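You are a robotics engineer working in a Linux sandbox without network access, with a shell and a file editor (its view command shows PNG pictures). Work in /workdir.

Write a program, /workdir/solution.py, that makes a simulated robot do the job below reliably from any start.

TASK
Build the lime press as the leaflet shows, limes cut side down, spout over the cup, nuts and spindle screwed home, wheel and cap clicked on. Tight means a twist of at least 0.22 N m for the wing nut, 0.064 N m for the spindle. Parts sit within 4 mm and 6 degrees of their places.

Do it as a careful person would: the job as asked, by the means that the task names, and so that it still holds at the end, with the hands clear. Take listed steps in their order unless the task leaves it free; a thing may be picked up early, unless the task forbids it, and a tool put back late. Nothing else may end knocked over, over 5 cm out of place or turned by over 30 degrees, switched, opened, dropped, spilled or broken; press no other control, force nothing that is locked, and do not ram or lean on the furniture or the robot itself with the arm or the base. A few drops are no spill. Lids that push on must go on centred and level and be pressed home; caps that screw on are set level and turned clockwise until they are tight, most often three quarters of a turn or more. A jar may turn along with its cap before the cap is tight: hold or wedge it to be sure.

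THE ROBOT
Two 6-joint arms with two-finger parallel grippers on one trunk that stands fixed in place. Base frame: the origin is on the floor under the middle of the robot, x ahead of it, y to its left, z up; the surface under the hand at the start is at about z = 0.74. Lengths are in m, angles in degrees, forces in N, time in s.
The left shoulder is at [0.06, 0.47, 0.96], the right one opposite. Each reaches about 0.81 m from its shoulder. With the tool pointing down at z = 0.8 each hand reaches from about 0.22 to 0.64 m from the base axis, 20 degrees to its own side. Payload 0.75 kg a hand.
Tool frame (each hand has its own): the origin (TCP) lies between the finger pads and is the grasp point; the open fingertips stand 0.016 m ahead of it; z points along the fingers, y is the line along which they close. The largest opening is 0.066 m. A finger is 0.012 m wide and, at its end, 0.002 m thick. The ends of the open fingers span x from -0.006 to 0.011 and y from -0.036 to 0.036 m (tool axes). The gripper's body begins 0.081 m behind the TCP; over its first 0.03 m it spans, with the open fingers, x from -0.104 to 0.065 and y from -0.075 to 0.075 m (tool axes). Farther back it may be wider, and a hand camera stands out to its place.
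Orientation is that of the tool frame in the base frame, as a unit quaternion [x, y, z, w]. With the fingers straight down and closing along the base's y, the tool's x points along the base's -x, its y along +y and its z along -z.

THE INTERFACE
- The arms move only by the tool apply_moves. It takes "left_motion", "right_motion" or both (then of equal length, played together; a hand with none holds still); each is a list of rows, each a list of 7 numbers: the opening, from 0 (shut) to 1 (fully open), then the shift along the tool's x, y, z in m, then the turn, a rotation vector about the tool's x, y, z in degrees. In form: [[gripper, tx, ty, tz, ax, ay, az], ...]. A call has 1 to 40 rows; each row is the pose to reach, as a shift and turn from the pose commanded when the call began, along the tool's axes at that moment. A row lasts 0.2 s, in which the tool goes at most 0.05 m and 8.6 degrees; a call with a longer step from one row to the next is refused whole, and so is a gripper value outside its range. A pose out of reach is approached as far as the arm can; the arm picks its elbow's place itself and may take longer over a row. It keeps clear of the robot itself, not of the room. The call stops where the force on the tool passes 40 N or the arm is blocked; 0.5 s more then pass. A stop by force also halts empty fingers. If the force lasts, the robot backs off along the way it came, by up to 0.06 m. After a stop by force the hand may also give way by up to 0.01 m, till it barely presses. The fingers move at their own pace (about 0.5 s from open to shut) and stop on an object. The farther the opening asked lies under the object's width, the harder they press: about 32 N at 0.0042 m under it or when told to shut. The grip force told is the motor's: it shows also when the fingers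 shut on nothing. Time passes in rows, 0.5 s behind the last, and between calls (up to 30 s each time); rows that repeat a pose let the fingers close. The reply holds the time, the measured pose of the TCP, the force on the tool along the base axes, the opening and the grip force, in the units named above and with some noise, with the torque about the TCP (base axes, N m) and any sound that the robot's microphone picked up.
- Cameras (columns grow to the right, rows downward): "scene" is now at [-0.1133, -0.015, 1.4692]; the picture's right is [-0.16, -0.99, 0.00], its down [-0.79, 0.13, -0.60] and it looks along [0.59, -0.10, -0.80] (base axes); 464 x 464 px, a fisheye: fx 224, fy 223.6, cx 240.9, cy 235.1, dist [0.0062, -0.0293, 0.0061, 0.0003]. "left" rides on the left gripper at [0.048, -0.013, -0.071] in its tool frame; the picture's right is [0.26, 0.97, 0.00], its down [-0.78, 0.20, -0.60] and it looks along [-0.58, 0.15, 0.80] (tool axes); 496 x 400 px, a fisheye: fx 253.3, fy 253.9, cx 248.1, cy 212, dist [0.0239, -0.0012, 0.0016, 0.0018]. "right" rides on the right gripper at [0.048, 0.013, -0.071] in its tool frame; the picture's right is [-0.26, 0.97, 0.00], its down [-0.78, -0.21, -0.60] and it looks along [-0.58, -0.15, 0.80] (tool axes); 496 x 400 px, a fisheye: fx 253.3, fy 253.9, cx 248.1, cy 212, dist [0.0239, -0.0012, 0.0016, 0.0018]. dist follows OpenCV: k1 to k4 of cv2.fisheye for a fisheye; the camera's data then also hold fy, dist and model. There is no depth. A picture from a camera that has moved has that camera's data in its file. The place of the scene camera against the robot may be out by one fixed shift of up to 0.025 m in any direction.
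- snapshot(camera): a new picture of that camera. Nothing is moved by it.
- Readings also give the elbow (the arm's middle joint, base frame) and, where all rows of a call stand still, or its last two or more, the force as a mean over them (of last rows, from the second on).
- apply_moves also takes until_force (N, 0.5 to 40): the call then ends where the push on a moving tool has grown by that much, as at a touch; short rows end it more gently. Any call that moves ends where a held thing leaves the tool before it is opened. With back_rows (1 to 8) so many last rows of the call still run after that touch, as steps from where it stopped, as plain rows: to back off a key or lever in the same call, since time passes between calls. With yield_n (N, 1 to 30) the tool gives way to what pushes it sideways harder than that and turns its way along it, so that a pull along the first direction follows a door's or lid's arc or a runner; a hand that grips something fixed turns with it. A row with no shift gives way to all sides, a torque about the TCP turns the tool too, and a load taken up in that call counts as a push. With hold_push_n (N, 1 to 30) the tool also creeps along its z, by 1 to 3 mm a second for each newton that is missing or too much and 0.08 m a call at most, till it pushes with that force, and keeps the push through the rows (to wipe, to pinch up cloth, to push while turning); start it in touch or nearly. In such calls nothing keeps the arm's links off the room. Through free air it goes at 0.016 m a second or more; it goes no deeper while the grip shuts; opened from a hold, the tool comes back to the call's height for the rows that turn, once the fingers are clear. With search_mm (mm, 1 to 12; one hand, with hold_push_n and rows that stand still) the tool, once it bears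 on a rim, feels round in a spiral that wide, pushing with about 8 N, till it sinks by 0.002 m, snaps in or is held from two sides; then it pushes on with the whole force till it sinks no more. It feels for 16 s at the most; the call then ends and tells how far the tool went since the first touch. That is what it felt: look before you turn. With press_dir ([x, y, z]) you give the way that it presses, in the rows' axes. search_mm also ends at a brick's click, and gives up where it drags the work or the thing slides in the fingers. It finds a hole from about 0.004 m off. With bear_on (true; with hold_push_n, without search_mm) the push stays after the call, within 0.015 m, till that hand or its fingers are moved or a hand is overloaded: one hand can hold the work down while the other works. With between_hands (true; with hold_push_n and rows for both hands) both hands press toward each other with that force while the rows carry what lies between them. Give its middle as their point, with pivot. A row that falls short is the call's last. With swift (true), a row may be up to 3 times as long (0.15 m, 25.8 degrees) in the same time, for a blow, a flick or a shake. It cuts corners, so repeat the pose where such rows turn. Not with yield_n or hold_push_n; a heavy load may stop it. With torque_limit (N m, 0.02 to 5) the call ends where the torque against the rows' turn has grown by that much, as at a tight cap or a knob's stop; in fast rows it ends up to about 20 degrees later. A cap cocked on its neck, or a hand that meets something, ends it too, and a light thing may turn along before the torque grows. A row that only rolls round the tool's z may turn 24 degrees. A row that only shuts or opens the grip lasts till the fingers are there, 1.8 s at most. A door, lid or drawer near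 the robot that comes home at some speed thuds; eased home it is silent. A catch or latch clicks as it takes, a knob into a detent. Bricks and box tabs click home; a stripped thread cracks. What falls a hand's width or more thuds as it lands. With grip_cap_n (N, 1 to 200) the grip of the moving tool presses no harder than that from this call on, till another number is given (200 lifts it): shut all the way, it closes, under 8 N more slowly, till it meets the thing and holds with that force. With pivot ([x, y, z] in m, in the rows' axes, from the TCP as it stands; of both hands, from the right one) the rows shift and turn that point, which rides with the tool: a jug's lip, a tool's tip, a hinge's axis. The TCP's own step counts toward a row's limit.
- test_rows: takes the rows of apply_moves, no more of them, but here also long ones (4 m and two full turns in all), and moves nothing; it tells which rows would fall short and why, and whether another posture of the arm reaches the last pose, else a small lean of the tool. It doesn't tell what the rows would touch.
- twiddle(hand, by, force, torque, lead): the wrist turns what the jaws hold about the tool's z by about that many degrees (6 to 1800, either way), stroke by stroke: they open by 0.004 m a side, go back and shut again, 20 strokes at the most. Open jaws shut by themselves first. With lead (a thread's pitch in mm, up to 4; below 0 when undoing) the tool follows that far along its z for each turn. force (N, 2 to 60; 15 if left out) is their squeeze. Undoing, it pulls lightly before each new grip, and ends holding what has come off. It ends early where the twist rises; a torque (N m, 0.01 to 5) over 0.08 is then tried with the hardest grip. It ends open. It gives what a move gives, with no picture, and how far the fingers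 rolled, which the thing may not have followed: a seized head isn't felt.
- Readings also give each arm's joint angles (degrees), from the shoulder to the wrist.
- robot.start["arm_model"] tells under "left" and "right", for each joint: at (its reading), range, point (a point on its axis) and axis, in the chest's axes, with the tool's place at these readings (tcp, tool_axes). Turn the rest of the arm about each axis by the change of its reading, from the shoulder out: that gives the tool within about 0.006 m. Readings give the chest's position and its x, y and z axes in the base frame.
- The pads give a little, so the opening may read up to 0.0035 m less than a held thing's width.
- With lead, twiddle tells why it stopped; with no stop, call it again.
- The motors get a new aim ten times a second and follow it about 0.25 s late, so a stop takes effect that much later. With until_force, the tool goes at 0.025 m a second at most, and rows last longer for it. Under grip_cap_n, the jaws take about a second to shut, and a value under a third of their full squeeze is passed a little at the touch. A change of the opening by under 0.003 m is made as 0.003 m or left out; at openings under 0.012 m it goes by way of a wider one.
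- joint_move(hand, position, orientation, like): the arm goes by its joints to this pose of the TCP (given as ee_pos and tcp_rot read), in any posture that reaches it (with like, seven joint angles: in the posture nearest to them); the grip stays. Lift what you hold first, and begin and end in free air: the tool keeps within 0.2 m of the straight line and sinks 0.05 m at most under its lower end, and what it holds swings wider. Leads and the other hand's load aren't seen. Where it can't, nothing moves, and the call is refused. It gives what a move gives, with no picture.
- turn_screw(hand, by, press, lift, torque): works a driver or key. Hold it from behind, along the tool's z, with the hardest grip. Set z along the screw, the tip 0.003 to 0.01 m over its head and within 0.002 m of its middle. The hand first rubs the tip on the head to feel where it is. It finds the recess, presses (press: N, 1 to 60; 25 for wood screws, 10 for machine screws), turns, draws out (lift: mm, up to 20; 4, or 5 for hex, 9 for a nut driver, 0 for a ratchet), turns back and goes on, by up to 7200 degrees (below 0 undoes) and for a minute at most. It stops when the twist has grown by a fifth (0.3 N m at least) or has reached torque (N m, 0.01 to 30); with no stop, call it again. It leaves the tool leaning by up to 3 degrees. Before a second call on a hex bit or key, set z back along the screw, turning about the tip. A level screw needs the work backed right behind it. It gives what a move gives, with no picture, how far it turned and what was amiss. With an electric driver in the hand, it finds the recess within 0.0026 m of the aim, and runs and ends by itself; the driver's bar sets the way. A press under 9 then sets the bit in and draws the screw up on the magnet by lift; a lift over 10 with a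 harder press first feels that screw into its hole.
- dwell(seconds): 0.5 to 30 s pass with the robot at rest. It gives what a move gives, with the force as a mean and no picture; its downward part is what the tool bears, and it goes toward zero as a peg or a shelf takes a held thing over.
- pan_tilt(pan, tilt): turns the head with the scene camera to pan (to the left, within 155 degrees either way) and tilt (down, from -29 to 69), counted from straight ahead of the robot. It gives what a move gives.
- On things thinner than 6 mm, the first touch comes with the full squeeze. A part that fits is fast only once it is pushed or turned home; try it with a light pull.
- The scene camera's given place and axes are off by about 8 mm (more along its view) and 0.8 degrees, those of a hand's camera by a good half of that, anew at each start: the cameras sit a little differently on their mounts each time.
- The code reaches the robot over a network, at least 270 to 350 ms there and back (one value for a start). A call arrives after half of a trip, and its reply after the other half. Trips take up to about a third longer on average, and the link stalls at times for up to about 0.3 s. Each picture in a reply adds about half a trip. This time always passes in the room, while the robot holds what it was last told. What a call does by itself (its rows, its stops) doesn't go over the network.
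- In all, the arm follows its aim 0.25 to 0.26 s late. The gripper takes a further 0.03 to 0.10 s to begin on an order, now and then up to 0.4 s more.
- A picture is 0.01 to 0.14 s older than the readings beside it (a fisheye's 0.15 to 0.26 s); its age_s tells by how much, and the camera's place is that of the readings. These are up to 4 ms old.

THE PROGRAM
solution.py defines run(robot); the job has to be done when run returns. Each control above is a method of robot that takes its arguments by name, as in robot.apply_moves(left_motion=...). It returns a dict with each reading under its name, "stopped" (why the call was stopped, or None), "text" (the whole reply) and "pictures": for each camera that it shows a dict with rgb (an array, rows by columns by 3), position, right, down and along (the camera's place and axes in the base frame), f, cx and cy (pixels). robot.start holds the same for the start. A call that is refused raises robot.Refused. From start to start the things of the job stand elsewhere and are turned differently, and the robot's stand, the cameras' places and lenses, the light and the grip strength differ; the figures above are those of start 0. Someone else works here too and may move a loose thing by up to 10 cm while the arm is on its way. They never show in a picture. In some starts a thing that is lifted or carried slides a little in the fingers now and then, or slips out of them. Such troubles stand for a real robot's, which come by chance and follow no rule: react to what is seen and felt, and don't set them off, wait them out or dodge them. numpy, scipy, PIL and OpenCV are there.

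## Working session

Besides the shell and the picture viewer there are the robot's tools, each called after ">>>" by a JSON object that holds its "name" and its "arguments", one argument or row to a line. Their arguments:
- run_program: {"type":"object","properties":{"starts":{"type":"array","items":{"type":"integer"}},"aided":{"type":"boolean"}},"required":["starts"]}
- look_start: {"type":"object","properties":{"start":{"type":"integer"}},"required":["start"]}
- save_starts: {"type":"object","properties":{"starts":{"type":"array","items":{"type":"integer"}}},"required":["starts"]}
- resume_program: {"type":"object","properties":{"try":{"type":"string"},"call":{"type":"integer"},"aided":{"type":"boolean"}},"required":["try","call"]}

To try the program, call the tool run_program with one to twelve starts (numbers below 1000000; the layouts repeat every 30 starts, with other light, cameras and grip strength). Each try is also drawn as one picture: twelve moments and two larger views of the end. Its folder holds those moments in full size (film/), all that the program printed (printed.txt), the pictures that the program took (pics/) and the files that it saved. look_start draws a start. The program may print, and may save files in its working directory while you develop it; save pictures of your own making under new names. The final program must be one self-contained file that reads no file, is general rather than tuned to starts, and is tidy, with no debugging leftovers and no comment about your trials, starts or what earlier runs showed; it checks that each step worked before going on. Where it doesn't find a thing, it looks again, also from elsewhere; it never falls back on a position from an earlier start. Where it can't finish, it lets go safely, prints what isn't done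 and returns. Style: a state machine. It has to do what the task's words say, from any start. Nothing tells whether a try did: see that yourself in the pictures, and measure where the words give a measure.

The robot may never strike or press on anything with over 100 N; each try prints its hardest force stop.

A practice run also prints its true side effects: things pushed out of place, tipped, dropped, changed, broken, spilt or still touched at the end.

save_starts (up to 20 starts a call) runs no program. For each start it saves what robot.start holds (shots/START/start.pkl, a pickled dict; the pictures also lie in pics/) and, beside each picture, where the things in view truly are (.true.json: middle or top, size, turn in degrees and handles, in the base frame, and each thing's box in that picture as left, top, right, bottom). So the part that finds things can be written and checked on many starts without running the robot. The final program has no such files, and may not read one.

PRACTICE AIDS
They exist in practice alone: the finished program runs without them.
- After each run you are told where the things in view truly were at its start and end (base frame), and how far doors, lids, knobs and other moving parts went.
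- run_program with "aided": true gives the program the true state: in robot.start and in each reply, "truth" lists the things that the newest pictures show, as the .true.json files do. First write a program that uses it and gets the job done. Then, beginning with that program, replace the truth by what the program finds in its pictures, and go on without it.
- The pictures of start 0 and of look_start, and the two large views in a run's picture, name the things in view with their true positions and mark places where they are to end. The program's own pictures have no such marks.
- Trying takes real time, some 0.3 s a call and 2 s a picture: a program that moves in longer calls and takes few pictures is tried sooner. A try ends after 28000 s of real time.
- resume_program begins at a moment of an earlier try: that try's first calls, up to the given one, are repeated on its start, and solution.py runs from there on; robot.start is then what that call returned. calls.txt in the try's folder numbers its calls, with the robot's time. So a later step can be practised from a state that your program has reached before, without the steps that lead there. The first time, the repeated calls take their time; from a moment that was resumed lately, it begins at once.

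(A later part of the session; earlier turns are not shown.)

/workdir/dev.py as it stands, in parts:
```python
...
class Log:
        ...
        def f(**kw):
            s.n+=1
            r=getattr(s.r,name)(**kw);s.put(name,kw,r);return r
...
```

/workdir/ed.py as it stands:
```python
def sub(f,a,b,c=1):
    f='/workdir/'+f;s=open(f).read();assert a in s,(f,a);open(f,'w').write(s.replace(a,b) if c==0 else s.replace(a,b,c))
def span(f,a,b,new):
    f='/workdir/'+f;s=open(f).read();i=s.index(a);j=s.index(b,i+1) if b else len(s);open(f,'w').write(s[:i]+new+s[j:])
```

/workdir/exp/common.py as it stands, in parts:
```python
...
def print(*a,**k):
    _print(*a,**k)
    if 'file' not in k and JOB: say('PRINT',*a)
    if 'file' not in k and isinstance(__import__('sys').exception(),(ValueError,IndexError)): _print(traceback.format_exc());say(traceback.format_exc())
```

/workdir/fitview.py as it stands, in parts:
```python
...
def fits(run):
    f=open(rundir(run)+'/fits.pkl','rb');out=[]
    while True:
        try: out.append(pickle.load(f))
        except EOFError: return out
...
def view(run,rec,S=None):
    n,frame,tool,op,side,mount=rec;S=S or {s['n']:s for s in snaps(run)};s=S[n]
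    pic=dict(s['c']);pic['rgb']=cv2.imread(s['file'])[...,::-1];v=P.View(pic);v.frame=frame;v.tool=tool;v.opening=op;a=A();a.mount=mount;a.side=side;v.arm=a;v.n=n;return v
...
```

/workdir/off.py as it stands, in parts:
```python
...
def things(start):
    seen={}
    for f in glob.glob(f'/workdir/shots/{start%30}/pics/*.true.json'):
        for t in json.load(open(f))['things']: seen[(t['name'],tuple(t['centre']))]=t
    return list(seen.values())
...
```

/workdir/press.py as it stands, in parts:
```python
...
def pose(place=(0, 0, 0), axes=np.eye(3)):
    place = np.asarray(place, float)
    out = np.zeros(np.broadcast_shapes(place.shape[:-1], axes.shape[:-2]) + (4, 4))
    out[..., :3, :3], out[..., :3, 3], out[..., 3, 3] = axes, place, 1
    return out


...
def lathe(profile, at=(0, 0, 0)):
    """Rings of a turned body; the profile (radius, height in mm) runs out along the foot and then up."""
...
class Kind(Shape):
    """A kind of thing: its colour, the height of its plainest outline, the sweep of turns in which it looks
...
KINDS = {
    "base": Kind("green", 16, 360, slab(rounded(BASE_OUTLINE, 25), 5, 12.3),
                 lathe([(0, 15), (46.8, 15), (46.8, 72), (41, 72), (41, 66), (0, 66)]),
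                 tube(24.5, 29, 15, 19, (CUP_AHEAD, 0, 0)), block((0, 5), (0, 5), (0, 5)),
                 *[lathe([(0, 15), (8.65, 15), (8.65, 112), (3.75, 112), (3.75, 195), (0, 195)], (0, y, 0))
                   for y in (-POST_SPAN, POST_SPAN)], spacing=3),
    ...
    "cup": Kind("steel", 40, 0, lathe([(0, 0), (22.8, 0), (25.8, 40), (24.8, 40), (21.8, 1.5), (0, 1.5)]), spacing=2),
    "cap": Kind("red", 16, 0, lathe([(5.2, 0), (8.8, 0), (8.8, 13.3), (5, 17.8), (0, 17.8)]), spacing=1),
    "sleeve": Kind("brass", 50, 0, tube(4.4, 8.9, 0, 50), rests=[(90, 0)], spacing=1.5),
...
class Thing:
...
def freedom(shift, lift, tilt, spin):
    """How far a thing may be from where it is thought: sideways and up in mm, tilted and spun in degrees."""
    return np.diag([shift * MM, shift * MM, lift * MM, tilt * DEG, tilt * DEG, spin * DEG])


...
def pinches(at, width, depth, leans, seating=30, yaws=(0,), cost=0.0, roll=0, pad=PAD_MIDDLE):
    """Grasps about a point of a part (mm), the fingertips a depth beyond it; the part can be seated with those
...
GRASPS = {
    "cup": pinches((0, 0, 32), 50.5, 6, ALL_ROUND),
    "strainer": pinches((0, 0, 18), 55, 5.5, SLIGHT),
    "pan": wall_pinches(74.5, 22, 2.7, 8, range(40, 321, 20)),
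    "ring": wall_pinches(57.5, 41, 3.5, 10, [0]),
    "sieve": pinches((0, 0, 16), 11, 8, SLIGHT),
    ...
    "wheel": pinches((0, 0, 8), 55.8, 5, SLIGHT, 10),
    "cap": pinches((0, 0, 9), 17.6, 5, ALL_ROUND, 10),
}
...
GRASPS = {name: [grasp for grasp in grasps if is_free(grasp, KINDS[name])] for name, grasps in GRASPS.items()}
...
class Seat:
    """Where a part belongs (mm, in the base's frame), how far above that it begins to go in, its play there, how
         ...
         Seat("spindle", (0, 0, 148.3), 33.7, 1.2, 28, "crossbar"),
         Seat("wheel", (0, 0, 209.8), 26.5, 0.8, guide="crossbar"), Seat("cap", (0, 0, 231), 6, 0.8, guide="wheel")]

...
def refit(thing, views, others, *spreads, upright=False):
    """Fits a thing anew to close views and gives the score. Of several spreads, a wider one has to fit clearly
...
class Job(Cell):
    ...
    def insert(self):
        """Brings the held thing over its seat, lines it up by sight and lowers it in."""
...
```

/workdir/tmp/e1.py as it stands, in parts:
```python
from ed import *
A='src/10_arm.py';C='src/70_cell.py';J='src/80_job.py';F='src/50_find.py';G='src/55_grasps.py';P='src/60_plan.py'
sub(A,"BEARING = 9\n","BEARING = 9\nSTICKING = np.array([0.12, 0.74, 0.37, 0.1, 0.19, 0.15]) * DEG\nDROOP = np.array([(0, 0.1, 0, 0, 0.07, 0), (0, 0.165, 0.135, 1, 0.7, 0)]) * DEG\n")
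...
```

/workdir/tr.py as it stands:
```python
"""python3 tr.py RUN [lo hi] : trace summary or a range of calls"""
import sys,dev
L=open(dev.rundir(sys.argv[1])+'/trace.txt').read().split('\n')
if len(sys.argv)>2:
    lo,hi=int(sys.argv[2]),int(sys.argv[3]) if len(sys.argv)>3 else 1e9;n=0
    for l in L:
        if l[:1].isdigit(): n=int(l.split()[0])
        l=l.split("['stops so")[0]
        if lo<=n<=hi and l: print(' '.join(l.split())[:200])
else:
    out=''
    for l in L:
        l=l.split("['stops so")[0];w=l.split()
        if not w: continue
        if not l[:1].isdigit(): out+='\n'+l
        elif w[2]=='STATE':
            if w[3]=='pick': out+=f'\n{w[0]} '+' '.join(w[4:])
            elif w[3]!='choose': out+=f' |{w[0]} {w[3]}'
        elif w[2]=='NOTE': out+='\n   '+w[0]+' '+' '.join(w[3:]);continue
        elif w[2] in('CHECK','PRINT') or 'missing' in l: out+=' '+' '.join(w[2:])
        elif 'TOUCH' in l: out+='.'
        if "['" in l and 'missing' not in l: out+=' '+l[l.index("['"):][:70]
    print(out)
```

View /workdir/runs/032_start55/film.png

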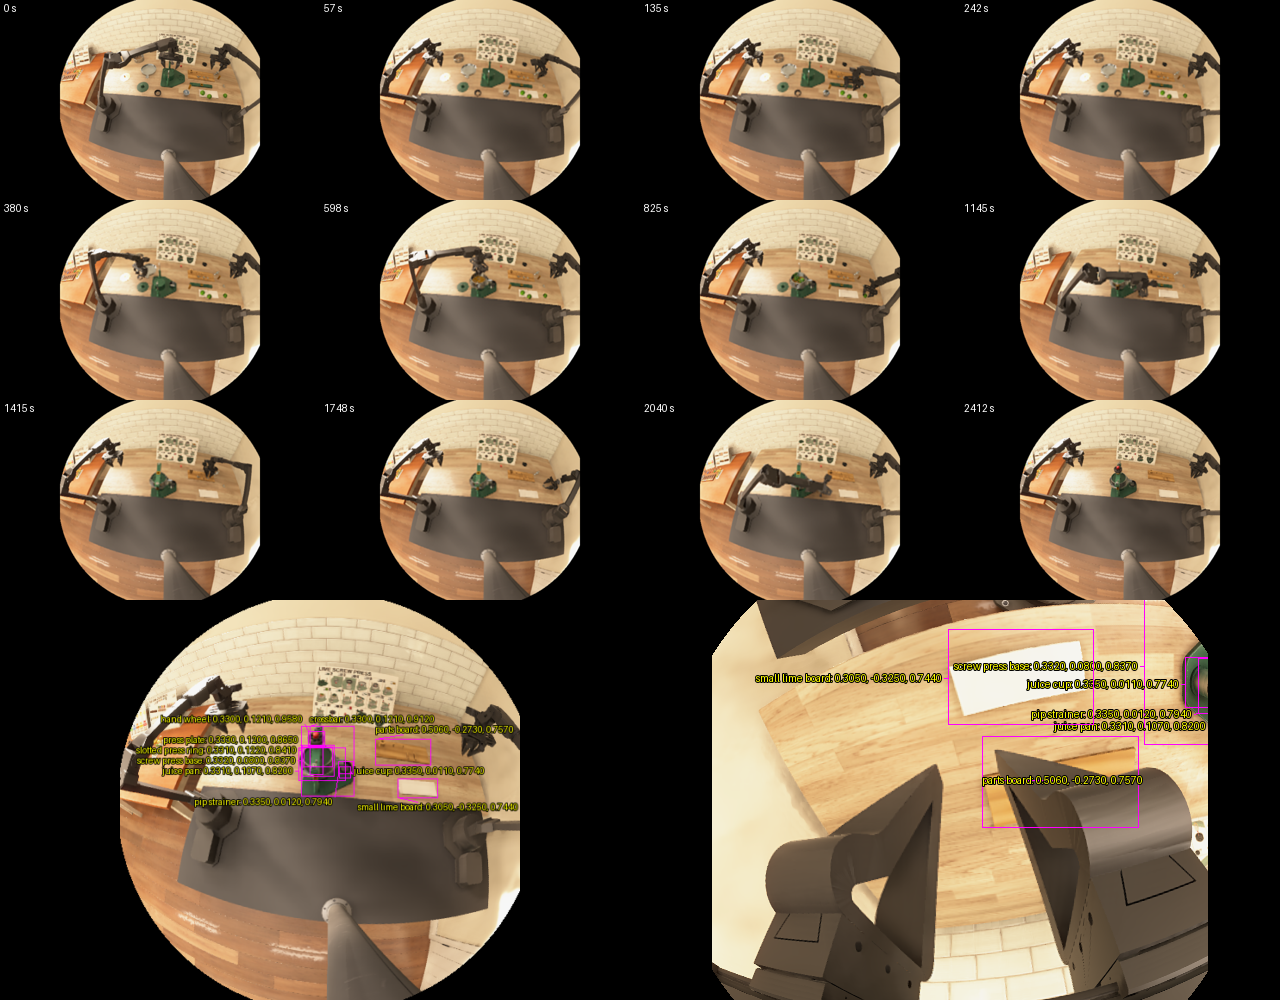

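```bash
cd /workdir && python3 tr.py 032 1005 1024 | cut -c1-150; python3 tr.py 029 | tail -3 | cut -c1-200; python3 tr.py 031 1400 1415 | cut -c1-150; python3 tr.py 032 716 725 | cut -c1-130
```

```text
1005 2373s/2043 l 4 [244.6 -52.6 787. ] err [-0.9 -0.6 5.3] [ 0.4 -0.1 -0. ] F [ 2.1 -3.6 -5.4] op16.7
1005 2373s/2043 STATE insert left cap seat w18 lean0
1006 2381s/2050 l 28 [ 305. 102. 1026.9] err [-0.1 -0.1 0.9] [-0.1 -0. -0.1] F [ 5.4 -8.9 2.2] op16.7
1007 2381s/2051 fit HELD cap [1007] 0.51 [ 1. -0.3 -2.2] [-0.1 0.5 0. ] 0.1s
1007 2381s/2051 fit base [1007] 0.40 [-0.1 -0.6 -0.2] [-0. -0. -0.4] 0.1s
1007 2381s/2051 fit wheel [1007] 0.49 [-0.1 0.3 -0. ] [0. 0. 0.] 0.1s
1008 2384s/2054 l 7 [ 331. 117.6 1006. ] err [0.4 0.1 0. ] [0.2 0.2 0. ] F [-0.2 -0.4 3.3] op16.7
1009 2384s/2055 fit HELD cap [1009] 0.50 [ 0.2 -0.1 -0.1] [0. 1.6 0. ] 0.1s
1009 2384s/2056 fit base [1007, 1009] 0.42 [ 0. -0. -0.1] [0. 0. 0.] 0.2s
1009 2384s/2056 fit wheel [1007, 1009] 0.48 [0.1 0.2 0.1] [ 0. 0. -0.] 0.1s
1010 2386s/2057 l 1 [ 330.3 118.5 1004.7] err [ 0.1 -1.6 0.9] [-0.1 0.1 0. ] F [ 7.7 -9.2 1.5] op16.7
1011 2388s/2059 l 2 [ 330.3 118.5 1001.7] err [-0.6 -1.1 -0.6] [-0.2 -0.2 -0.1] F [ 6.2 -8.6 2.4] op16.7
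1012 2389s/2060 l 1 [ 330.3 118.5 1001.7] err [0.1 0.2 0.1] [ 0.1 -0.1 -0. ] F [ 3.5 -6.5 3.3] op16.7
1013 2392s/2063 l 5 TOUCH [330.3 118.5 993.2] err [-0.2 0.3 1.2] [ 0.2 0.2 -0. ] F [ 1.2 -0.5 4.6] op16.7
1014 2392s/2065 fit HELD cap [1014] 0.52 [ 0.1 -0. -0.1] [0. 1.6 0. ] 0.1s
1015 2394s/2068 l 1 TOUCH [330.3 118.5 992.2] err [-0.2 0.2 1.5] [ 0.2 0.2 -0. ] F [ 0.2 -0.8 3.5] op16.7
1015 2394s/2068 STATE click left cap seat w18 lean0
1016 2395s/2071 l 3 TOUCH [330.7 118.4 987.7] err [-0.5 0. -1.9] [-0. 0. 0.] F [-2.1 2.6 7.7] op16.7
1017 2397s/2075 l 3 TOUCH [330.7 118.4 984.7] err [-0. 0.1 -3.9] [0.1 0.1 0.1] F [-0.5 1.3 14.3] op16.7 ['heard: snap']
1019 2400s/2080 l open 24.6 -> 24.6 sq0 moved [ 0.7 -0.1 -0. ]
1020 2402s/2081 l 4 [ 330.1 119.2 1023.6] err [ 0.8 -0.2 0.4] [0.1 0.3 0. ] F [ 0.8 -0.6 -5.2] op24.6
1020 2402s/2081 STATE check left cap seat w18 lean0
1021 2404s/2081 l open 66.0 -> 65.9 sq0 moved [ 0. 0.4 -0.4]
1023 2407s/2084 l 5 [ 304.8 103.5 1028.6] err [-0.6 -1.8 -0.2] [ 0.1 -0. 0.2] F [ 6.5 -9.1 3.2] op65.9
1024 2407s/2085 fit base [1022, 1024] 0.46 [ 0.2 -0.1 0.2] [0. 0. 0.1] 0.1s
1024 2407s/2085 fit cap [1022, 1024] 0.48 [0.2 0.4 2.7] [ 0.5 -0.2 -0. ] 0.1s
1024 2407s/2085 CHECK cap [-0.2 0.4 -2.7] [-0.5 -0.2 -0. ] True
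1024 2407s/2085 STATE choose
1024 2407s/2085 STATE finish
   1258 free h231.9 q6=-4.0 Fz-4.1 op25.8...........
   1275 pressed False h231.9 q6=-3.8 Fz13.2 op0.0
   1281 end h230.6 q6=-0.8 Fz-1.9 op66.0 |1281 finish |1282 report PRINT the press is built PRINT clock 2596.0 calls 1282 cpu 11 real 336
1400 3248s/2987 fit HELD cap [1400] 0.49 [ 0.1 -0.1 0. ] [-0.4 0.9 0. ] 0.1s
1400 3248s/2987 fit base [1357, 1400] 0.52 [ 0.1 -0. -0. ] [ 0. 0. -0.] 0.1s
1400 3248s/2987 fit spindle [1357, 1400] 0.29 [ 0.4 -0.3 0. ] [-0. -0. -0.] 0.1s
1401 3250s/2989 l 3 [ 469.3 188.4 1002.8] err [0.3 1.2 1. ] [-0.1 0.1 0. ] F [12.1 -7.1 2.9] op16.5
1402 3252s/2991 l 2 [469.3 188.4 999.8] err [ 0. -0.8 -0.7] [-0.1 -0. 0.1] F [12.3 -7.2 2. ] op16.5
1403 3253s/2992 l 1 [469.3 188.4 999.8] err [-0.1 0.3 0.6] [-0.1 -0.1 -0.2] F [ 3.2 -3.6 1.4] op16.5
1404 3255s/2995 l 4 TOUCH [469.2 188.4 991.3] err [ 0.6 -0.4 0.4] [ 0.1 -0. 0.3] F [0.1 0. 3.8] op16.5
1405 3257s/2999 l 1 TOUCH [469.2 188.4 990.3] err [ 0.2 -0.4 0. ] [ 0. -0.1 0.3] F [ 2.8 -1.7 8.9] op16.5
1405 3257s/2999 STATE click left cap seat w18 lean0
1406 3258s/3003 l 3 TOUCH [468.8 188.2 987.3] err [ 0.3 -0.1 -3.5] [ 0.2 -0.4 -0. ] F [10.7 -7.4 4.7] op16.5
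1407 3260s/3006 l 3 TOUCH [468.8 188.2 984.3] err [ 0.2 -0.2 -6.1] [ 0.1 -0.8 -0. ] F [ 7.5 -4. 6.4] op16.5
1408 3262s/3010 l 3 TOUCH [468.8 188.2 981.3] err [ 0.6 -0.1 -8. ] [ 0. -1. -0.] F [ 3. -1.5 10.9] op16.5 ['heard: snap']
1410 3265s/3015 l open 24.6 -> 24.5 sq0 moved [-0.4 0. 0.1]
1411 3267s/3016 l 4 [ 468.4 188.3 1024.3] err [ 0.1 -0.4 1.2] [ 0.1 -0.3 0. ] F [-9.4 6.9 -4.9] op24.5
1411 3267s/3016 STATE check left cap seat w18 lean0
1412 3268s/3017 l open 66.0 -> 65.7 sq0 moved [-0.5 0. -0.3]
1414 3272s/3020 l 5 [ 448.8 165. 1028.4] err [-0.3 -1.4 0.1] [0.1 0.3 0.2] F [11.2 -8.2 4.3] op65.7
1415 3272s/3021 fit base [1413, 1415] 0.50 [ 0. -0.2 0.2] [-0. -0. 0.] 0.3s
1415 3272s/3021 fit cap [1413, 1415] 0.48 [1.7 0.5 0.3] [ 0. -0.1 -0. ] 0.2s
1415 3272s/3021 CHECK cap [-1.6 0.5 -0.4] [-0. -0.1 0. ] True
1415 3272s/3021 STATE choose
1415 3272s/3021 STATE finish
716 1698s/1402 roll 180@14 q6 -90->-25 z199.3 Mz-0.12 Fz-1.1 op14.8 stopped in row 8 (left hand): the torque grew by the amount as
717 1699s/1404 roll -0@23 q6 -25->-26 z199.6 Mz-0.06 Fz-1.0 op49.7
719 1700s/1405 fit base [719] 0.49 [ 0.4 -0.1 -0.1] [0. 0. 0.] 0.1s
719 1700s/1405 fit nut [719] 0.42 [ 0.1 0.2 -0.1] [ 0.2 0.1 -19.4] 0.1s
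720 1703s/1406 l 5 [234.5 115.7 938.5] err [-1. 0.1 1.7] [-0.2 0. -0. ] F [ 0.5 -0.8 3. ] op49.7
721 1704s/1407 l 2 [234.5 115.7 938.5] err [-0.4 0.2 0.5] [ 0.1 -0.1 -0.2] F [ 4.1 -8.4 0.1] op49.7
723 1714s/1418 roll 70@2 q6 -47->-8 z198.4 Mz0.02 Fz0.0 op15.7 stopped in row 25 (left hand): the torque grew by the amount asked;
724 1715s/1420 l open 50.0 -> 49.6 sq0 moved [0.1 0.1 0. ]
725 1718s/1421 l 4 [234.6 115.1 968.4] err [ 1.4 -0.1 1.9] [0. 0.3 0. ] F [ 0.7 -1.2 -4.6] op49.6
725 1718s/1421 STATE check left nut seat w17 lean0
```

```bash
cd /workdir && python3 fitview.py 032 1022,1024 cap 0.09 p; cp tmp/a.png tmp/b1.png; python3 fitview.py 031 1413,1415 cap 0.09 p; cp tmp/a.png tmp/b2.png; N=$(grep "fit  cap" runs/029_start0/trace.txt | tail -1 | cut -d' ' -f1); python3 fitview.py 029 $((N-2)),$N cap 0.09 p; python3 -c "
import cv2,numpy as np
cv2.imwrite('tmp/a.png',cv2.resize(np.vstack([cv2.imread(f'tmp/{n}.png') for n in('b1','b2','a')]),None,fx=.6,fy=.6,interpolation=cv2.INTER_AREA))"
```

```text
(no output)
```

View /workdir/tmp/a.png

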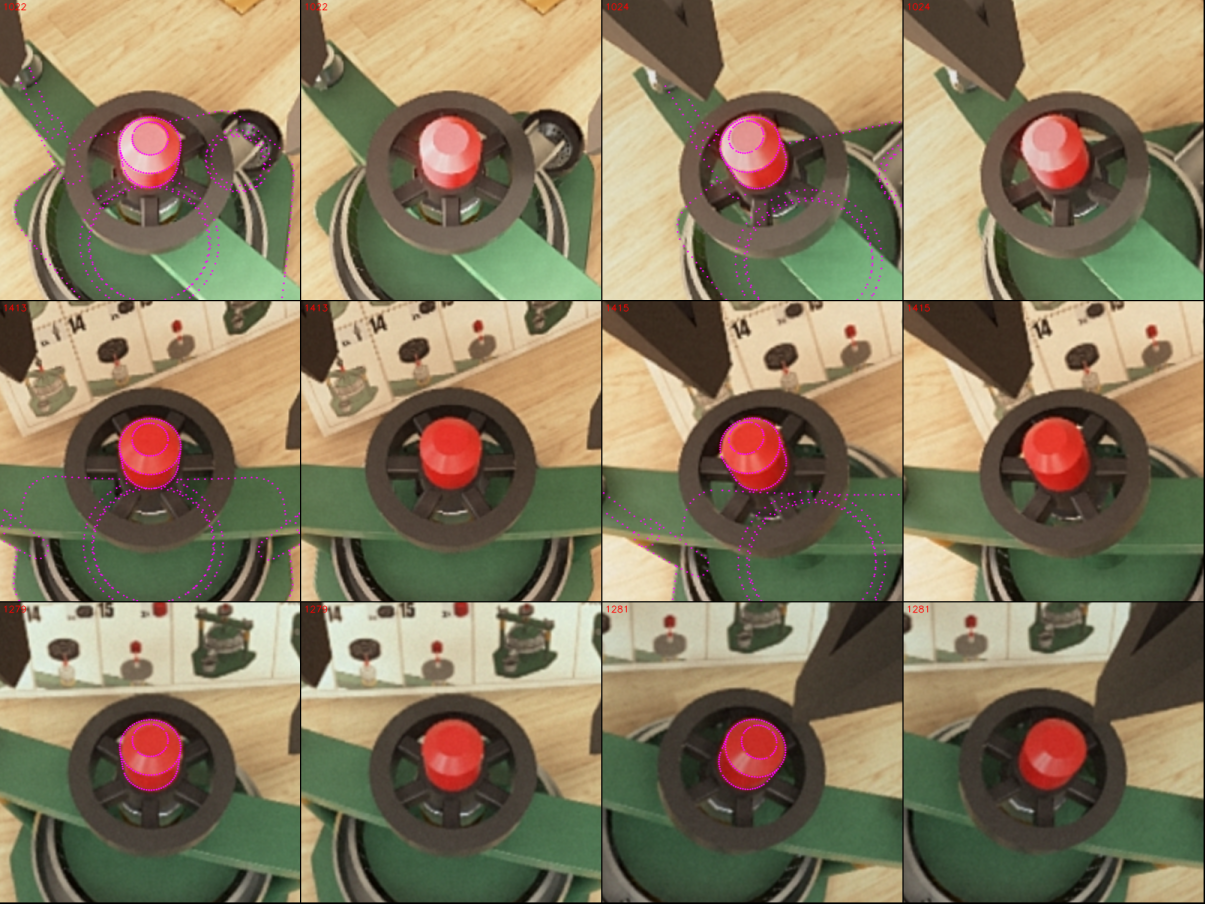

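```bash
cd /workdir && python3 tr.py 029 1150 1282 | grep -v " fit \|STATE" | grep "TOUCH\|NOTE\|heard" | cut -c1-140 | tail -42; python3 - <<'E'
import off
for t in off.things(25):
    if 'cap' in t['name'] or 'wheel' in t['name'] or 'spindle' in t['name']: print(t)
E
```

```text
1193 2443s/154 l 2 TOUCH [467.9 193.6 968.5] err [ -0.2 0.2 -13.9] [-0.1 -1.4 -0. ] F [ 2.9 -1.8 20. ] op12.9
1194 2444s/157 l 2 TOUCH [467.9 193.6 966.5] err [ -0.3 0.2 -15.9] [-0.1 -1.4 -0. ] F [ 0.4 0.2 21.9] op12.9
1195 2446s/160 l 2 TOUCH [467.9 193.6 964.5] err [ -0.2 0.2 -17.9] [-0.1 -1.7 0. ] F [ 0.6 -0.8 24.2] op12.9
1196 2447s/163 l 2 TOUCH [467.9 193.6 962.5] err [ -0.2 0.2 -19.9] [-0.1 -1.8 0. ] F [-5. 3.8 24. ] op12.9
1196 2447s/163 NOTE pressed False h210.5 q6=-2.8 Fz24.0 op12.9
1202 2454s/171 NOTE end h210.0 q6=0.6 Fz2.8 op66.0
1210 2474s/185 r 2 TOUCH [367.2 -65. 760.2] err [-1.9 -0.4 -0.3] [ 0.2 -0.5 -0.1] F [-1.5 -2.6 3.3] op31.6
1216 2485s/195 r 4 TOUCH [274.8 -3.4 758.6] err [ 0.6 0.3 -0.4] [0.1 0.2 0. ] F [-3. -8. 2.7] op16.7
1227 2512s/213 l 2 TOUCH [273.8 -8. 762.3] err [-0.3 -0.6 0.5] [-0. -0.2 0. ] F [ 0.9 -1.3 2.4] op32.0
1237 2531s/237 l 4 TOUCH [469.5 194.2 988.5] err [ 0.1 -0.5 -2. ] [-0.1 -0.1 -0. ] F [-0.6 -0.1 5.2] op16.7
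1238 2533s/240 l 1 TOUCH [469.2 193.8 987.9] err [ 0.2 -0.1 -2. ] [-0. 0.1 -0.1] F [0.9 0.8 0. ] op16.7
1239 2534s/243 l 2 TOUCH [469.2 193.8 985.4] err [-0.1 -0.3 -3. ] [-0. -0. -0.1] F [ 3.2 -1.4 5.4] op16.7
1240 2536s/247 l 2 TOUCH [469.2 193.8 982.9] err [ 0. 0.1 -4.9] [-0. -0.4 -0.1] F [ 1.2 -0.8 11.9] op16.7 ['heard: snap']
1241 2536s/248 NOTE looked h231.8 q6=-3.3 Fz11.9 op16.7 ['heard: snap']
1242 2538s/253 l 3 TOUCH [469.1 193.9 985.8] err [ 0.8 0.1 -1.4] [ 0. 0. -0.] F [ 5.1 -3.2 2.6] op16.7
1243 2539s/256 l 2 TOUCH [469.1 193.9 983.8] err [ 0.9 0.1 -3.3] [-0.1 -0.2 -0.1] F [ 2.1 -0.2 2.9] op16.7
1244 2540s/260 l 2 TOUCH [469.1 193.9 981.8] err [ 0.7 0. -5.3] [-0.2 -0.5 -0. ] F [ 2.9 -1.4 9.4] op16.7
1245 2542s/263 l 2 TOUCH [469.1 193.9 979.8] err [ 0.7 0.1 -7.1] [-0.2 -0.8 -0.2] F [-2.5 2.2 11.4] op16.7
1246 2543s/266 l 2 TOUCH [469.1 193.9 977.8] err [ 0.2 0. -9. ] [-0.2 -0.9 -0.2] F [-1. 1.9 18.4] op16.7
1247 2545s/270 l 2 TOUCH [469.1 193.9 975.8] err [ 0. 0.1 -10.9] [-0.2 -1.1 -0.2] F [-0.4 1.4 18.5] op16.7
1248 2546s/273 l 2 TOUCH [469.1 193.9 973.8] err [ 0.2 -0.1 -12.8] [-0.2 -1.3 -0.2] F [-1.3 1.4 19.8] op16.7
1249 2548s/277 l 2 TOUCH [469.1 193.9 971.8] err [ 0.1 -0.1 -14.8] [-0.2 -1.3 -0.2] F [-4. 3.6 19.3] op16.7
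1250 2549s/280 l 2 TOUCH [469.1 193.9 969.8] err [ -0.2 -0.1 -16.5] [-0.2 -1.3 -0.2] F [-3.6 2.6 22.8] op16.7
1251 2550s/284 l 2 TOUCH [469.1 193.9 967.8] err [ -0.8 -0.1 -17.9] [-0.2 -1.5 -0.2] F [-3.8 2.2 22.3] op16.7
1252 2552s/287 l 2 TOUCH [469.1 193.9 965.8] err [ -1.7 -0.1 -17.9] [-0.2 -1.8 -0.3] F [-1.3 0.6 23.1] op16.0
1253 2553s/291 l 2 TOUCH [469.1 193.9 963.8] err [ -1.9 0. -19.8] [-0.2 -2. -0.3] F [-0.8 0.7 25.3] op15.6
1254 2553s/292 NOTE pushed False h230.5 q6=-3.8 Fz25.3 op15.6
1255 2557s/301 l 10 TOUCH [470.3 193.3 983.7] err [ 0.4 -0.3 -0.4] [0. 0.1 0.1] F [ -9.9 7.2 -15. ] op15.6
1258 2560s/305 NOTE free h231.9 q6=-4.0 Fz-4.1 op25.8
1265 2571s/310 l 3 TOUCH [ 467.1 194.6 1009.7] err [-0.2 -0.6 -0.2] [ 0.1 -0.1 -0. ] F [-0.1 0.1 -1.3] op0.0
1266 2572s/311 l 2 TOUCH [ 467.1 194.6 1007.7] err [-0.1 -0.7 -2.4] [ 0.1 -0.1 0. ] F [ 5.8 -4.4 1.6] op0.0
1267 2574s/312 l 2 TOUCH [ 467.1 194.6 1005.7] err [ 0.2 -0.5 -1.3] [ 0.1 -0. 0. ] F [10.3 -6.5 2.7] op0.0
1268 2575s/313 l 2 TOUCH [ 467.1 194.6 1003.7] err [-0.2 -0.6 -2.9] [ 0.1 -0.2 0. ] F [ 8.7 -5.1 3. ] op0.0
1269 2577s/313 l 2 TOUCH [ 467.1 194.6 1001.7] err [-0.5 -0.6 -3.6] [ 0.1 -0.3 0. ] F [ 8.4 -5.7 3.6] op0.0
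1270 2578s/314 l 2 TOUCH [467.1 194.6 999.7] err [ 0.2 -0.6 -2.6] [ 0.1 -0.1 0. ] F [ 5.4 -4.4 1.5] op0.0
1271 2579s/315 l 2 TOUCH [467.1 194.6 997.7] err [-0.3 -0.7 -3.2] [ 0.1 -0.2 0. ] F [ 8.4 -5.7 3.6] op0.0
1272 2581s/317 l 2 TOUCH [467.1 194.6 995.7] err [-0.2 -0.6 -5.2] [ 0.1 -0.5 -0. ] F [10.6 -6. 6.5] op0.0
1273 2582s/320 l 2 TOUCH [467.1 194.6 993.7] err [-0.2 -0.7 -7.1] [ 0.1 -0.9 -0. ] F [ 9.6 -5.6 9.1] op0.0
1274 2584s/323 l 2 TOUCH [467.1 194.6 991.7] err [-0.4 -0.7 -9.1] [ 0.1 -1. -0. ] F [ 6.3 -3.5 11.4] op0.0
1275 2585s/326 l 2 TOUCH [467.1 194.6 989.7] err [ -0.5 -0.7 -11.1] [ 0. -1.2 -0. ] F [ 4.8 -2.3 13.2] op0.0
1275 2585s/326 NOTE pressed False h231.9 q6=-3.8 Fz13.2 op0.0
1281 2592s/334 NOTE end h230.6 q6=-0.8 Fz-1.9 op66.0
```

```bash
cd /workdir && python3 -c "
import cv2,numpy as np
a=[cv2.imread(f'runs/{r}/film.png')[600:,:] for r in('029_start0','031_start47')]
cv2.imwrite('tmp/a.png',np.vstack([cv2.resize(i[60:260,60:560],None,fx=2,fy=2,interpolation=cv2.INTER_CUBIC) for i in a]))"; grep -l "end cap" shots/*/pics/*.true.json | head -3; grep -h -o '"name": "end cap"[^}]*' shots/*/pics/*.true.json | head -3
```

```text
(no output)
```

View /workdir/tmp/a.png

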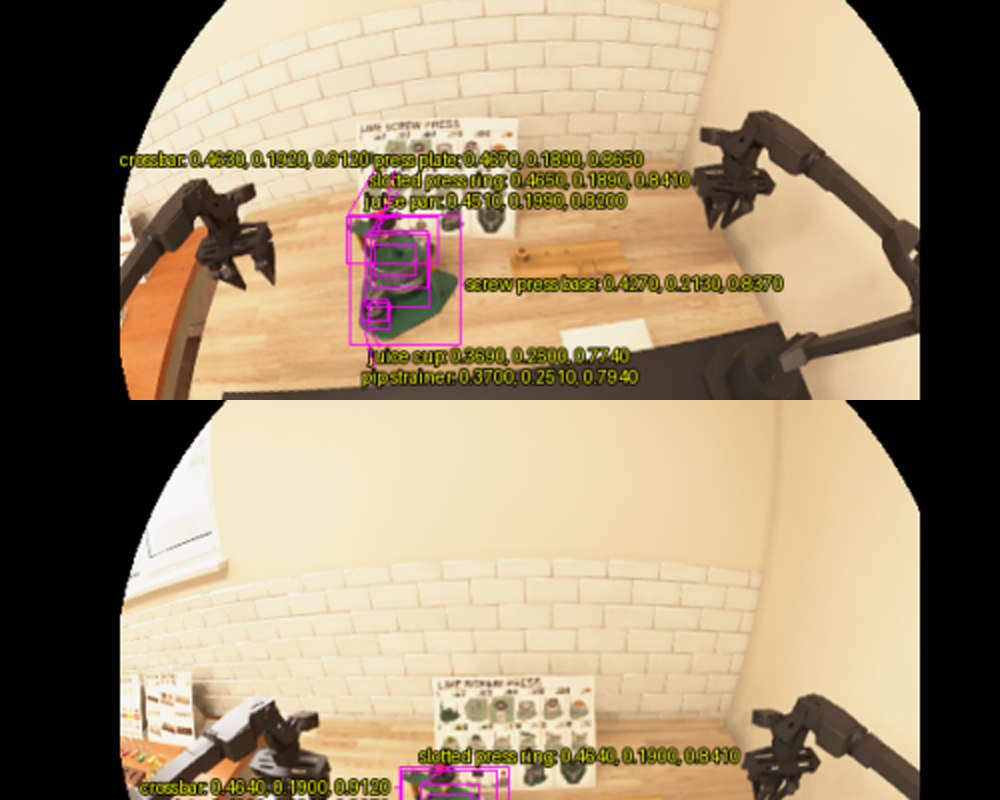

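```bash
cd /workdir && cat > tmp/held.py <<'E'
import sys,re,glob,collections,numpy as np
np.set_printoptions(precision=1,suppress=True,linewidth=200)
S=collections.defaultdict(list);W=collections.defaultdict(list)
for r in sys.argv[1:]:
    first=False
    for l in open(glob.glob(f'/workdir/runs/{r}*/trace.txt')[0]):
        w=l.split()
        if len(w)>5 and w[2]=='STATE' and w[3] in('insert','put_down'): first=True;g=' '.join(w[7:8]);side=w[4][0]
        if ' open 0.0 -> ' in l: op=float(w[6])
        if 'fit HELD' in l and first:
            first=False;v=re.findall(r'\[([^\]]*)\]',l);S[w[4],g,side].append([*map(float,v[1].split()),float(w[6]),op])
for k in sorted(S): a=np.array(S[k]);print(*k,len(a),'mean',a[:,:3].mean(0),'sd',a[:,:3].std(0),f'score {a[:,3].min():.2f}-{a[:,3].max():.2f} op {a[:,4].min()}-{a[:,4].max()}')
E
python3 tmp/held.py 030 031 032
```

```text
cap w18 l 4 mean [ 0.2 -0.1 -0.7] sd [0.5 0.1 0.9] score 0.47-0.55 op 16.3-16.7
cap w18 r 2 mean [-0.1  0.2 -0.2] sd [0.4 0.1 0. ] score 0.45-0.52 op 16.7-16.7
crossbar w30 l 2 mean [-0.2  0.1 -0.1] sd [0.  0.1 0.4] score 0.52-0.61 op 29.6-29.8
crossbar w30 r 2 mean [-0.1  0.2 -0.2] sd [0.1 0.1 0. ] score 0.61-0.62 op 29.5-29.6
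cup w50 l 3 mean [0.5 0.1 0.2] sd [0.3 0.  0.3] score 0.46-0.52 op 49.0-49.6
lime w44 l 9 mean [-0.4  0.3 -0.1] sd [0.7 0.6 1. ] score 0.32-0.41 op 38.5-40.0
lime w44 r 7 mean [-0.9 -0.2  0.4] sd [1.2 0.5 1.2] score 0.30-0.39 op 38.8-40.3
nut w17 l 4 mean [-0.2  0.1  0.1] sd [0.4 0.1 0.1] score 0.33-0.47 op 14.8-16.0
nut w17 r 1 mean [-0.4  0.3 -0.2] sd [0. 0. 0.] score 0.39-0.39 op 16.0-16.0
nut w39 r 4 mean [-0.6  0.1  0.3] sd [0.3 0.2 0.8] score 0.24-0.47 op 37.4-38.6
pan w3 l 4 mean [-0.3  0.6  0.2] sd [1.6 0.9 0.6] score 0.33-0.40 op 2.4-2.5
plate w23 l 3 mean [ 0.3 -0.   0.3] sd [0.1 0.1 0.1] score 0.54-0.57 op 23.0-23.2
ring w4 l 3 mean [-1.2  0.   0.5] sd [2.  0.4 0.2] score 0.55-0.61 op 2.0-2.9
sieve w11 l 3 mean [ 0.7  0.  -0.1] sd [0.2 0.1 0.1] score 0.53-0.60 op 10.8-11.2
sleeve w18 l 4 mean [ 0.3  0.  -0.4] sd [0.2 0.1 0.3] score 0.52-0.64 op 16.1-17.1
sleeve w18 r 4 mean [ 0.1  0.2 -0.5] sd [0.4 0.1 0.7] score 0.52-0.63 op 16.1-16.9
spindle w28 l 2 mean [-0.8  0.5  0.5] sd [0.7 0.  0.4] score 0.35-0.46 op 26.8-26.9
spindle w28 r 2 mean [-0.3 -0.1  0.3] sd [0.1 0.2 0.6] score 0.29-0.30 op 26.7-26.8
spindle w9 r 1 mean [ 1.2 -0.3  0.5] sd [0. 0. 0.] score 0.39-0.39 op 9.0-9.0
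strainer w55 l 4 mean [-0.5 -0.1 -0.2] sd [0.9 0.  0.3] score 0.41-0.49 op 52.6-54.7
washer w21 l 4 mean [-0.4  0.2 -0.3] sd [0.4 0.1 0.2] score 0.48-0.56 op 18.6-19.5
washer w21 r 4 mean [-0.2  0.   0.6] sd [1.2 0.1 0.7] score 0.41-0.52 op 18.6-19.5
wheel w56 l 4 mean [ 0.4  0.1 -0.2] sd [0.6 0.  0.2] score 0.44-0.51 op 53.4-54.7
wheel w56 r 3 mean [ 0.3  0.3 -0.1] sd [0.2 0.1 0.1] score 0.46-0.56 op 53.8-54.7
```

```bash
cd /workdir && cat > tmp/capz.py <<'E'
import sys;sys.path.insert(0,'/workdir')
import fitview as V,press as P,numpy as np
np.set_printoptions(precision=1,suppress=True)
for run in('029','031','032'):
    F=V.fits(run);f=[f for f in F if f['name']=='cap' and not f['held']][-1];vs=[V.view(run,r) for r in f['views']]
    cap=P.Thing('cap',f['frame']);w=P.Thing('wheel',P.pose((*f['frame'][:2,3],.74+.2098)))
    for _ in range(2): s=P.refit(w,vs,[cap],P.freedom(3,4,1,1))
    for _ in range(2): c=P.refit(cap,vs,[w],P.freedom(2,3,1,1))
    print(run,'wheel',(w.frame[:3,3]-[0,0,.74])*1e3,round(s,2),'cap-wheel',(cap.frame-w.frame)[:3,3]*1e3,round(c,2))
    cap.frame=w.frame@P.pose((0,0,.019))
    for _ in range(2): c=P.refit(cap,vs,[w],P.freedom(.01,3,.01,1))
    print('   coaxial',(cap.frame-w.frame)[:3,3]*1e3,round(c,2))
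E
python3 tmp/capz.py
```

```text
029 wheel [465.7 195.5 210. ] 0.49 cap-wheel [-0.8  0.7 19.8] 0.49
   coaxial [ 0. -0. 18.] 0.4
031 wheel [466.3 190.6 212.2] 0.46 cap-wheel [-1.4  0.6 17.2] 0.48
   coaxial [-0.   0.  15.2] 0.35
032 wheel [328.3 121.3 209.7] 0.48 cap-wheel [-0.6  0.2 18.6] 0.47
   coaxial [ 0.   0.  17.4] 0.45
```

```bash
cd /workdir && cat > tmp/capz2.py <<'E'
import sys;sys.path.insert(0,'/workdir')
import fitview as V,press as P,numpy as np
np.set_printoptions(precision=1,suppress=True)
D=[]
for run in('029','031','032'):
    F=V.fits(run);f=[f for f in F if f['name']=='cap' and not f['held']][-1];vs=[V.view(run,r) for r in f['views']]
    cap=P.Thing('cap',f['frame']);w=P.Thing('wheel',P.pose((*f['frame'][:2,3],.74+.2098)))
    for _ in range(2): s=P.refit(w,vs,[cap],P.freedom(3,4,1,1))
    D.append((vs,w,f))
for r,h,t,k in((8.8,17.8,5,13.3),(9,18,5,13.5),(9,18,5.2,13.5),(9,18.5,5.2,14),(9,19,5.2,14.5),(9,19,5.2,14),(8.9,18.5,5.1,14),(9.1,18.5,5.3,14)):
    P.KINDS['cap']=P.Kind("red",16,0,P.lathe([(5.2,0),(r,0),(r,k),(t,h),(0,h)]),spacing=1);o=''
    for vs,w,f in D:
        cap=P.Thing('cap',f['frame'].copy())
        for _ in range(3): c=P.refit(cap,vs,[w],P.freedom(2,3,1,1))
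        o+=f' {(cap.frame-w.frame)[:3,3]*1e3} {c:.2f}'
    print(r,h,t,k,o)
E
python3 tmp/capz2.py
```

```text
8.8 17.8 5 13.3  [-0.8  0.7 19.8] 0.50 [-1.4  0.5 17.1] 0.48 [-0.6  0.2 18.4] 0.48
9 18 5 13.5  [-0.4  0.3 18.4] 0.59 [-0.9  0.3 15.9] 0.57 [-0.2  0.1 17.6] 0.56
9 18 5.2 13.5  [-0.4  0.4 18.5] 0.57 [-0.9  0.4 16. ] 0.55 [-0.2  0.1 17.7] 0.55
9 18.5 5.2 14  [-0.3  0.3 17.9] 0.58 [-0.8  0.3 15.4] 0.57 [-0.1  0.1 17.2] 0.56
9 19 5.2 14.5  [-0.2  0.2 17.3] 0.58 [-0.7  0.3 14.9] 0.54 [-0.1  0.1 16.7] 0.56
9 19 5.2 14  [-0.3  0.3 17.9] 0.58 [-0.8  0.3 15.4] 0.57 [-0.2  0.1 17.2] 0.54
8.9 18.5 5.1 14  [-0.5  0.4 18.5] 0.54 [-1.1  0.4 15.9] 0.54 [-0.3  0.2 17.6] 0.53
9.1 18.5 5.3 14  [-0.1  0.1 17.4] 0.58 [-0.6  0.2 14.9] 0.55 [ 0.   0.  16.9] 0.57
```

```bash
cd /workdir && python3 - <<'E'
from ed import *
sub('src/16_parts.py',"lathe([(5.2, 0), (8.8, 0), (8.8, 13.3), (5, 17.8), (0, 17.8)])","lathe([(5.2, 0), (9, 0), (9, 13.5), (5, 18), (0, 18)])")
sub('src/55_grasps.py','"cap": pinches((0, 0, 9), 17.6,','"cap": pinches((0, 0, 9), 18,')
sub('src/55_grasps.py','Seat("cap", (0, 0, 231), 6, 0.8','Seat("cap", (0, 0, 227.3), 9.3, 0.8')
E
bash cfg.sh '{"troubles":8}' && python3 -c "
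import press as P;print(len(P.GRASPS['cap']))"
```

```text
21
```

>>> {"name": "run_program", "arguments": {
  "starts": [46]
}}

```text
start 46: the program ran to its end; ended at 2613 s after 1105 calls; force stops 0; side effects: none; picture: runs/033_start46/film.png
truly, at the start (base frame, m): screw press base middle [0.433, 0.09, 0.837], turned -90.0 degrees; juice cup middle [0.26, 0.094, 0.76], turned -178.0 degrees; pip strainer middle [0.27, 0.183, 0.751], turned -9.0 degrees; juice pan middle [0.475, 0.301, 0.754], turned -94.0 degrees; slotted press ring middle [0.523, 0.567, 0.765], turned -22.0 degrees; brass sieve middle [0.304, 0.593, 0.752], turned -32.0 degrees; lime half middle [0.328, -0.085, 0.761], turned -156.0 degrees; lime half middle [0.302, -0.204, 0.761], turned -92.0 degrees; lime half middle [0.326, -0.28, 0.758], turned -179.0 degrees; press plate middle [0.306, 0.343, 0.759], turned -87.0 degrees; crossbar middle [0.399, -0.186, 0.75], turned -90.0 degrees; brass sleeve middle [0.621, -0.027, 0.765], turned -5.0 degrees; washer middle [0.497, -0.22, 0.757], turned -90.0 degrees; brass sleeve middle [0.273, -0.318, 0.765], turned -26.0 degrees; washer middle [0.497, -0.26, 0.757], turned -90.0 degrees; wing nut middle [0.342, -0.405, 0.748], turned 62.0 degrees
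truly, at the end (base frame, m): screw press base middle [0.425, 0.215, 0.837], turned -131.0 degrees; juice cup middle [0.374, 0.26, 0.774], turned -158.0 degrees; pip strainer middle [0.374, 0.259, 0.794], turned -4.0 degrees; juice pan middle [0.446, 0.197, 0.82], turned -132.0 degrees; slotted press ring middle [0.457, 0.187, 0.841], turned -35.0 degrees; brass sieve middle [0.457, 0.187, 0.828], turned -58.0 degrees; press plate middle [0.458, 0.186, 0.865], turned -97.0 degrees; crossbar middle [0.457, 0.186, 0.912], turned -131.0 degrees; washer middle [0.518, 0.258, 0.919], turned 98.0 degrees; brass sleeve middle [0.396, 0.116, 0.877], turned 141.0 degrees; washer middle [0.396, 0.116, 0.919], turned -8.0 degrees; wing nut middle [0.396, 0.116, 0.932], turned -156.0 degrees; wing nut middle [0.519, 0.258, 0.932], turned 4.0 degrees; spindle middle [0.457, 0.186, 0.932], turned -123.0 degrees; hand wheel middle [0.457, 0.186, 0.958], turned -175.0 degrees; end cap middle [0.457, 0.186, 0.976], turned -45.0 degrees
put_down: the spindle isn't where it should be
pick: the washer isn't where it should be
put_down: the nut isn't where it should be
the press is built
clock 2613.2 calls 1105 cpu 214 real 2433
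```

```bash
cd /workdir; python3 tr.py 033 | cut -c1-260; grep -h "stopped in" runs/033_start46/trace.txt | grep roll | cut -c1-90
```

```text
 |0 survey |38 locate [('leaflet', 0.31), ('rack', 0.32), ('spindle', 0.32)] missing []
46 left pan stage w3 lean0. |56 put_down.
63 left plate stage w23 lean0. |72 put_down.
80 right spindle stage w28 lean70. |90 put_down. PRINT put_down: the spindle isn't where it should be |97 recover |98 search |104 locate [('leaflet', 0.31), ('rack', 0.32)] missing ['spindle'] |108 search |118 locate [('leaflet', 0.31), ('rack', 0.32)] missing
168 left cup seat w50 lean0. |177 insert. |188 check CHECK cup [0.2 0.6 0.2] [ 0.2 -0.2 0. ] True
192 left strainer seat w55 lean0. |201 insert.. |212 check CHECK strainer [ 0. -0. -0.2] [ 0.1 -0. 0. ] True
220 left pan seat w3 lean10. |229 insert.. |242 check CHECK pan [ 1.2 -0.3 0.4] [-0.2 -0.1 -0.6] True
246 left ring seat w4 lean0. |255 insert.. |266 check CHECK ring [ 0.8 0.8 -0.1] [-0.1 -0.4 0. ] True
270 left sieve seat w11 lean0. |279 insert.. |290 check CHECK sieve [-1.5 0.6 -0.6] [ 0.3 0.1 -0. ] True |294 check CHECK pan [ 1.1 -0.6 0.3] [-0.3 -0.1 -0.7] True
298 left lime seat w44 lean25. |307 insert.. |319 check CHECK lime [-0.9 0.2 0.4] [ 0.4 0. -0. ] True
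323 right lime stage w44 lean0. |335 put_down.
342 left lime seat w44 lean25. |355 insert.. |366 check CHECK lime [ 0.3 -0.5 -0.6] [-0.3 -0.3 0. ] True
370 right lime stage w44 lean0. |380 put_down.
387 left lime seat w44 lean25. |397 insert.. |408 check CHECK lime [-0.1 3.1 -0.2] [ 0.2 -0.3 -0. ] True
412 left plate seat w23 lean0. |421 insert.. |432 check CHECK plate [-0.7 -0.6 1.4] [-0.2 0.2 -0. ] True |436 check CHECK pan [ 1.5 0.1 -0.2] [ 0.6 -0.1 -0.8] True
440 right sleeve stage w18 lean40. |452 put_down.
459 left sleeve seat w18 lean0. |469 insert.. |481 check CHECK sleeve [0.9 0.4 0.1] [ 0.1 0.2 -0. ] True
485 right sleeve stage w18 lean0. |495 put_down.
502 left sleeve seat w18 lean0. |512 insert.. |526 check CHECK sleeve [0.9 0.6 0.2] [-0.3 -0.1 0. ] True
530 right crossbar stage w30 lean20. |540 put_down.
547 left crossbar seat w30 lean10. |559 insert.. |574 check CHECK crossbar [ 0.7 0.1 -0.4] [ 0.1 -0.2 -0.2] True
578 right washer stage w21 lean0. |588 put_down.
595 left washer seat w21 lean0 PRINT pick: the washer isn't where it should be |600 recover |601 search |606 locate [('leaflet', 0.31), ('rack', 0.32), ('lime', 0.31), ('spindle', 0.31)] missing []
606 left washer seat w21 lean10. |619 insert.. |634 check CHECK washer [ 0.3 -0.1 -0. ] [ 0.1 -0.1 0. ] True
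638 right washer stage w21 lean10. |648 put_down.
655 left washer seat w21 lean10. |666 insert..... |705 check CHECK washer [ 0.3 0.8 -0.1] [ 0.1 -0. -0. ] True
709 right nut stage w38 lean136. |719 put_down. PRINT put_down: the nut isn't where it should be |726 recover |727 search |733 locate [('leaflet', 0.31), ('rack', 0.32), ('lime', 0.31), ('spindle', 0.31)] missing []
737 left nut stage w11 lean90. |747 put_down.
754 right nut stage w39 lean50. |764 put_down.
771 left nut seat w17 lean0. |781 insert..... |793 screw |839 check CHECK nut [ 0.5 -0. 0.2] [ 0.3 0. -72.9] True
844 right nut stage w39 lean50. |854 put_down.
861 left nut seat w17 lean0. |871 insert... |882 screw |933 check CHECK nut [-0.2 -0.2 0.3] [ -0.3 0. -62. ] True
938 left spindle seat w28 lean40. |947 insert........ |962 screw |962 regrip. |972 screw |998 check CHECK spindle [-1.5 -0.8 -1. ] [-0.4 1.7 98.1] True
1003 right wheel stage w56 lean0. |1013 put_down.
1020 left wheel seat w56 lean0. |1030 insert.. |1040 click...... ['heard: snap'] |1049 check CHECK wheel [ 0.9 -1.4 -0. ] [ 0.4 -0. -0. ] True
1053 right cap stage w18 lean0. |1063 put_down.
1070 left cap seat w18 lean0. |1082 insert.. |1094 click... ['heard: snap'] |1100 check CHECK cap [ 1. -1. 0.4] [0.3 0.1 0. ] True |1104 finish |1105 report PRINT the press is built PRINT clock 2613.2 calls 1105 cpu 214 real 2433
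831 1995s/1757    roll 180@14 q6 -90->-8 z198.8 Mz-0.20 Fz0.9 op14.7 stopped in row 9 (lef
837 2009s/1776    roll 70@2 q6 -29->1 z197.8 Mz0.03 Fz1.9 op15.0 stopped in row 20 (left h
925 2222s/2011    roll 183@14 q6 -93->-48 z200.1 Mz-0.26 Fz0.6 op15.0 stopped in row 7 (le
931 2236s/2030    roll 70@2 q6 -69->-31 z199.7 Mz-0.14 Fz-0.3 op15.7 stopped in row 24 (le
990 2380s/2202    roll 280@14 q6 -140->-47 z212.2 Mz-0.16 Fz-0.3 op26.9 stopped in row 11 
996 2390s/2213    roll 70@2 q6 -53->-45 z213.6 Mz0.02 Fz-0.1 op26.6 stopped in row 8 (left
```

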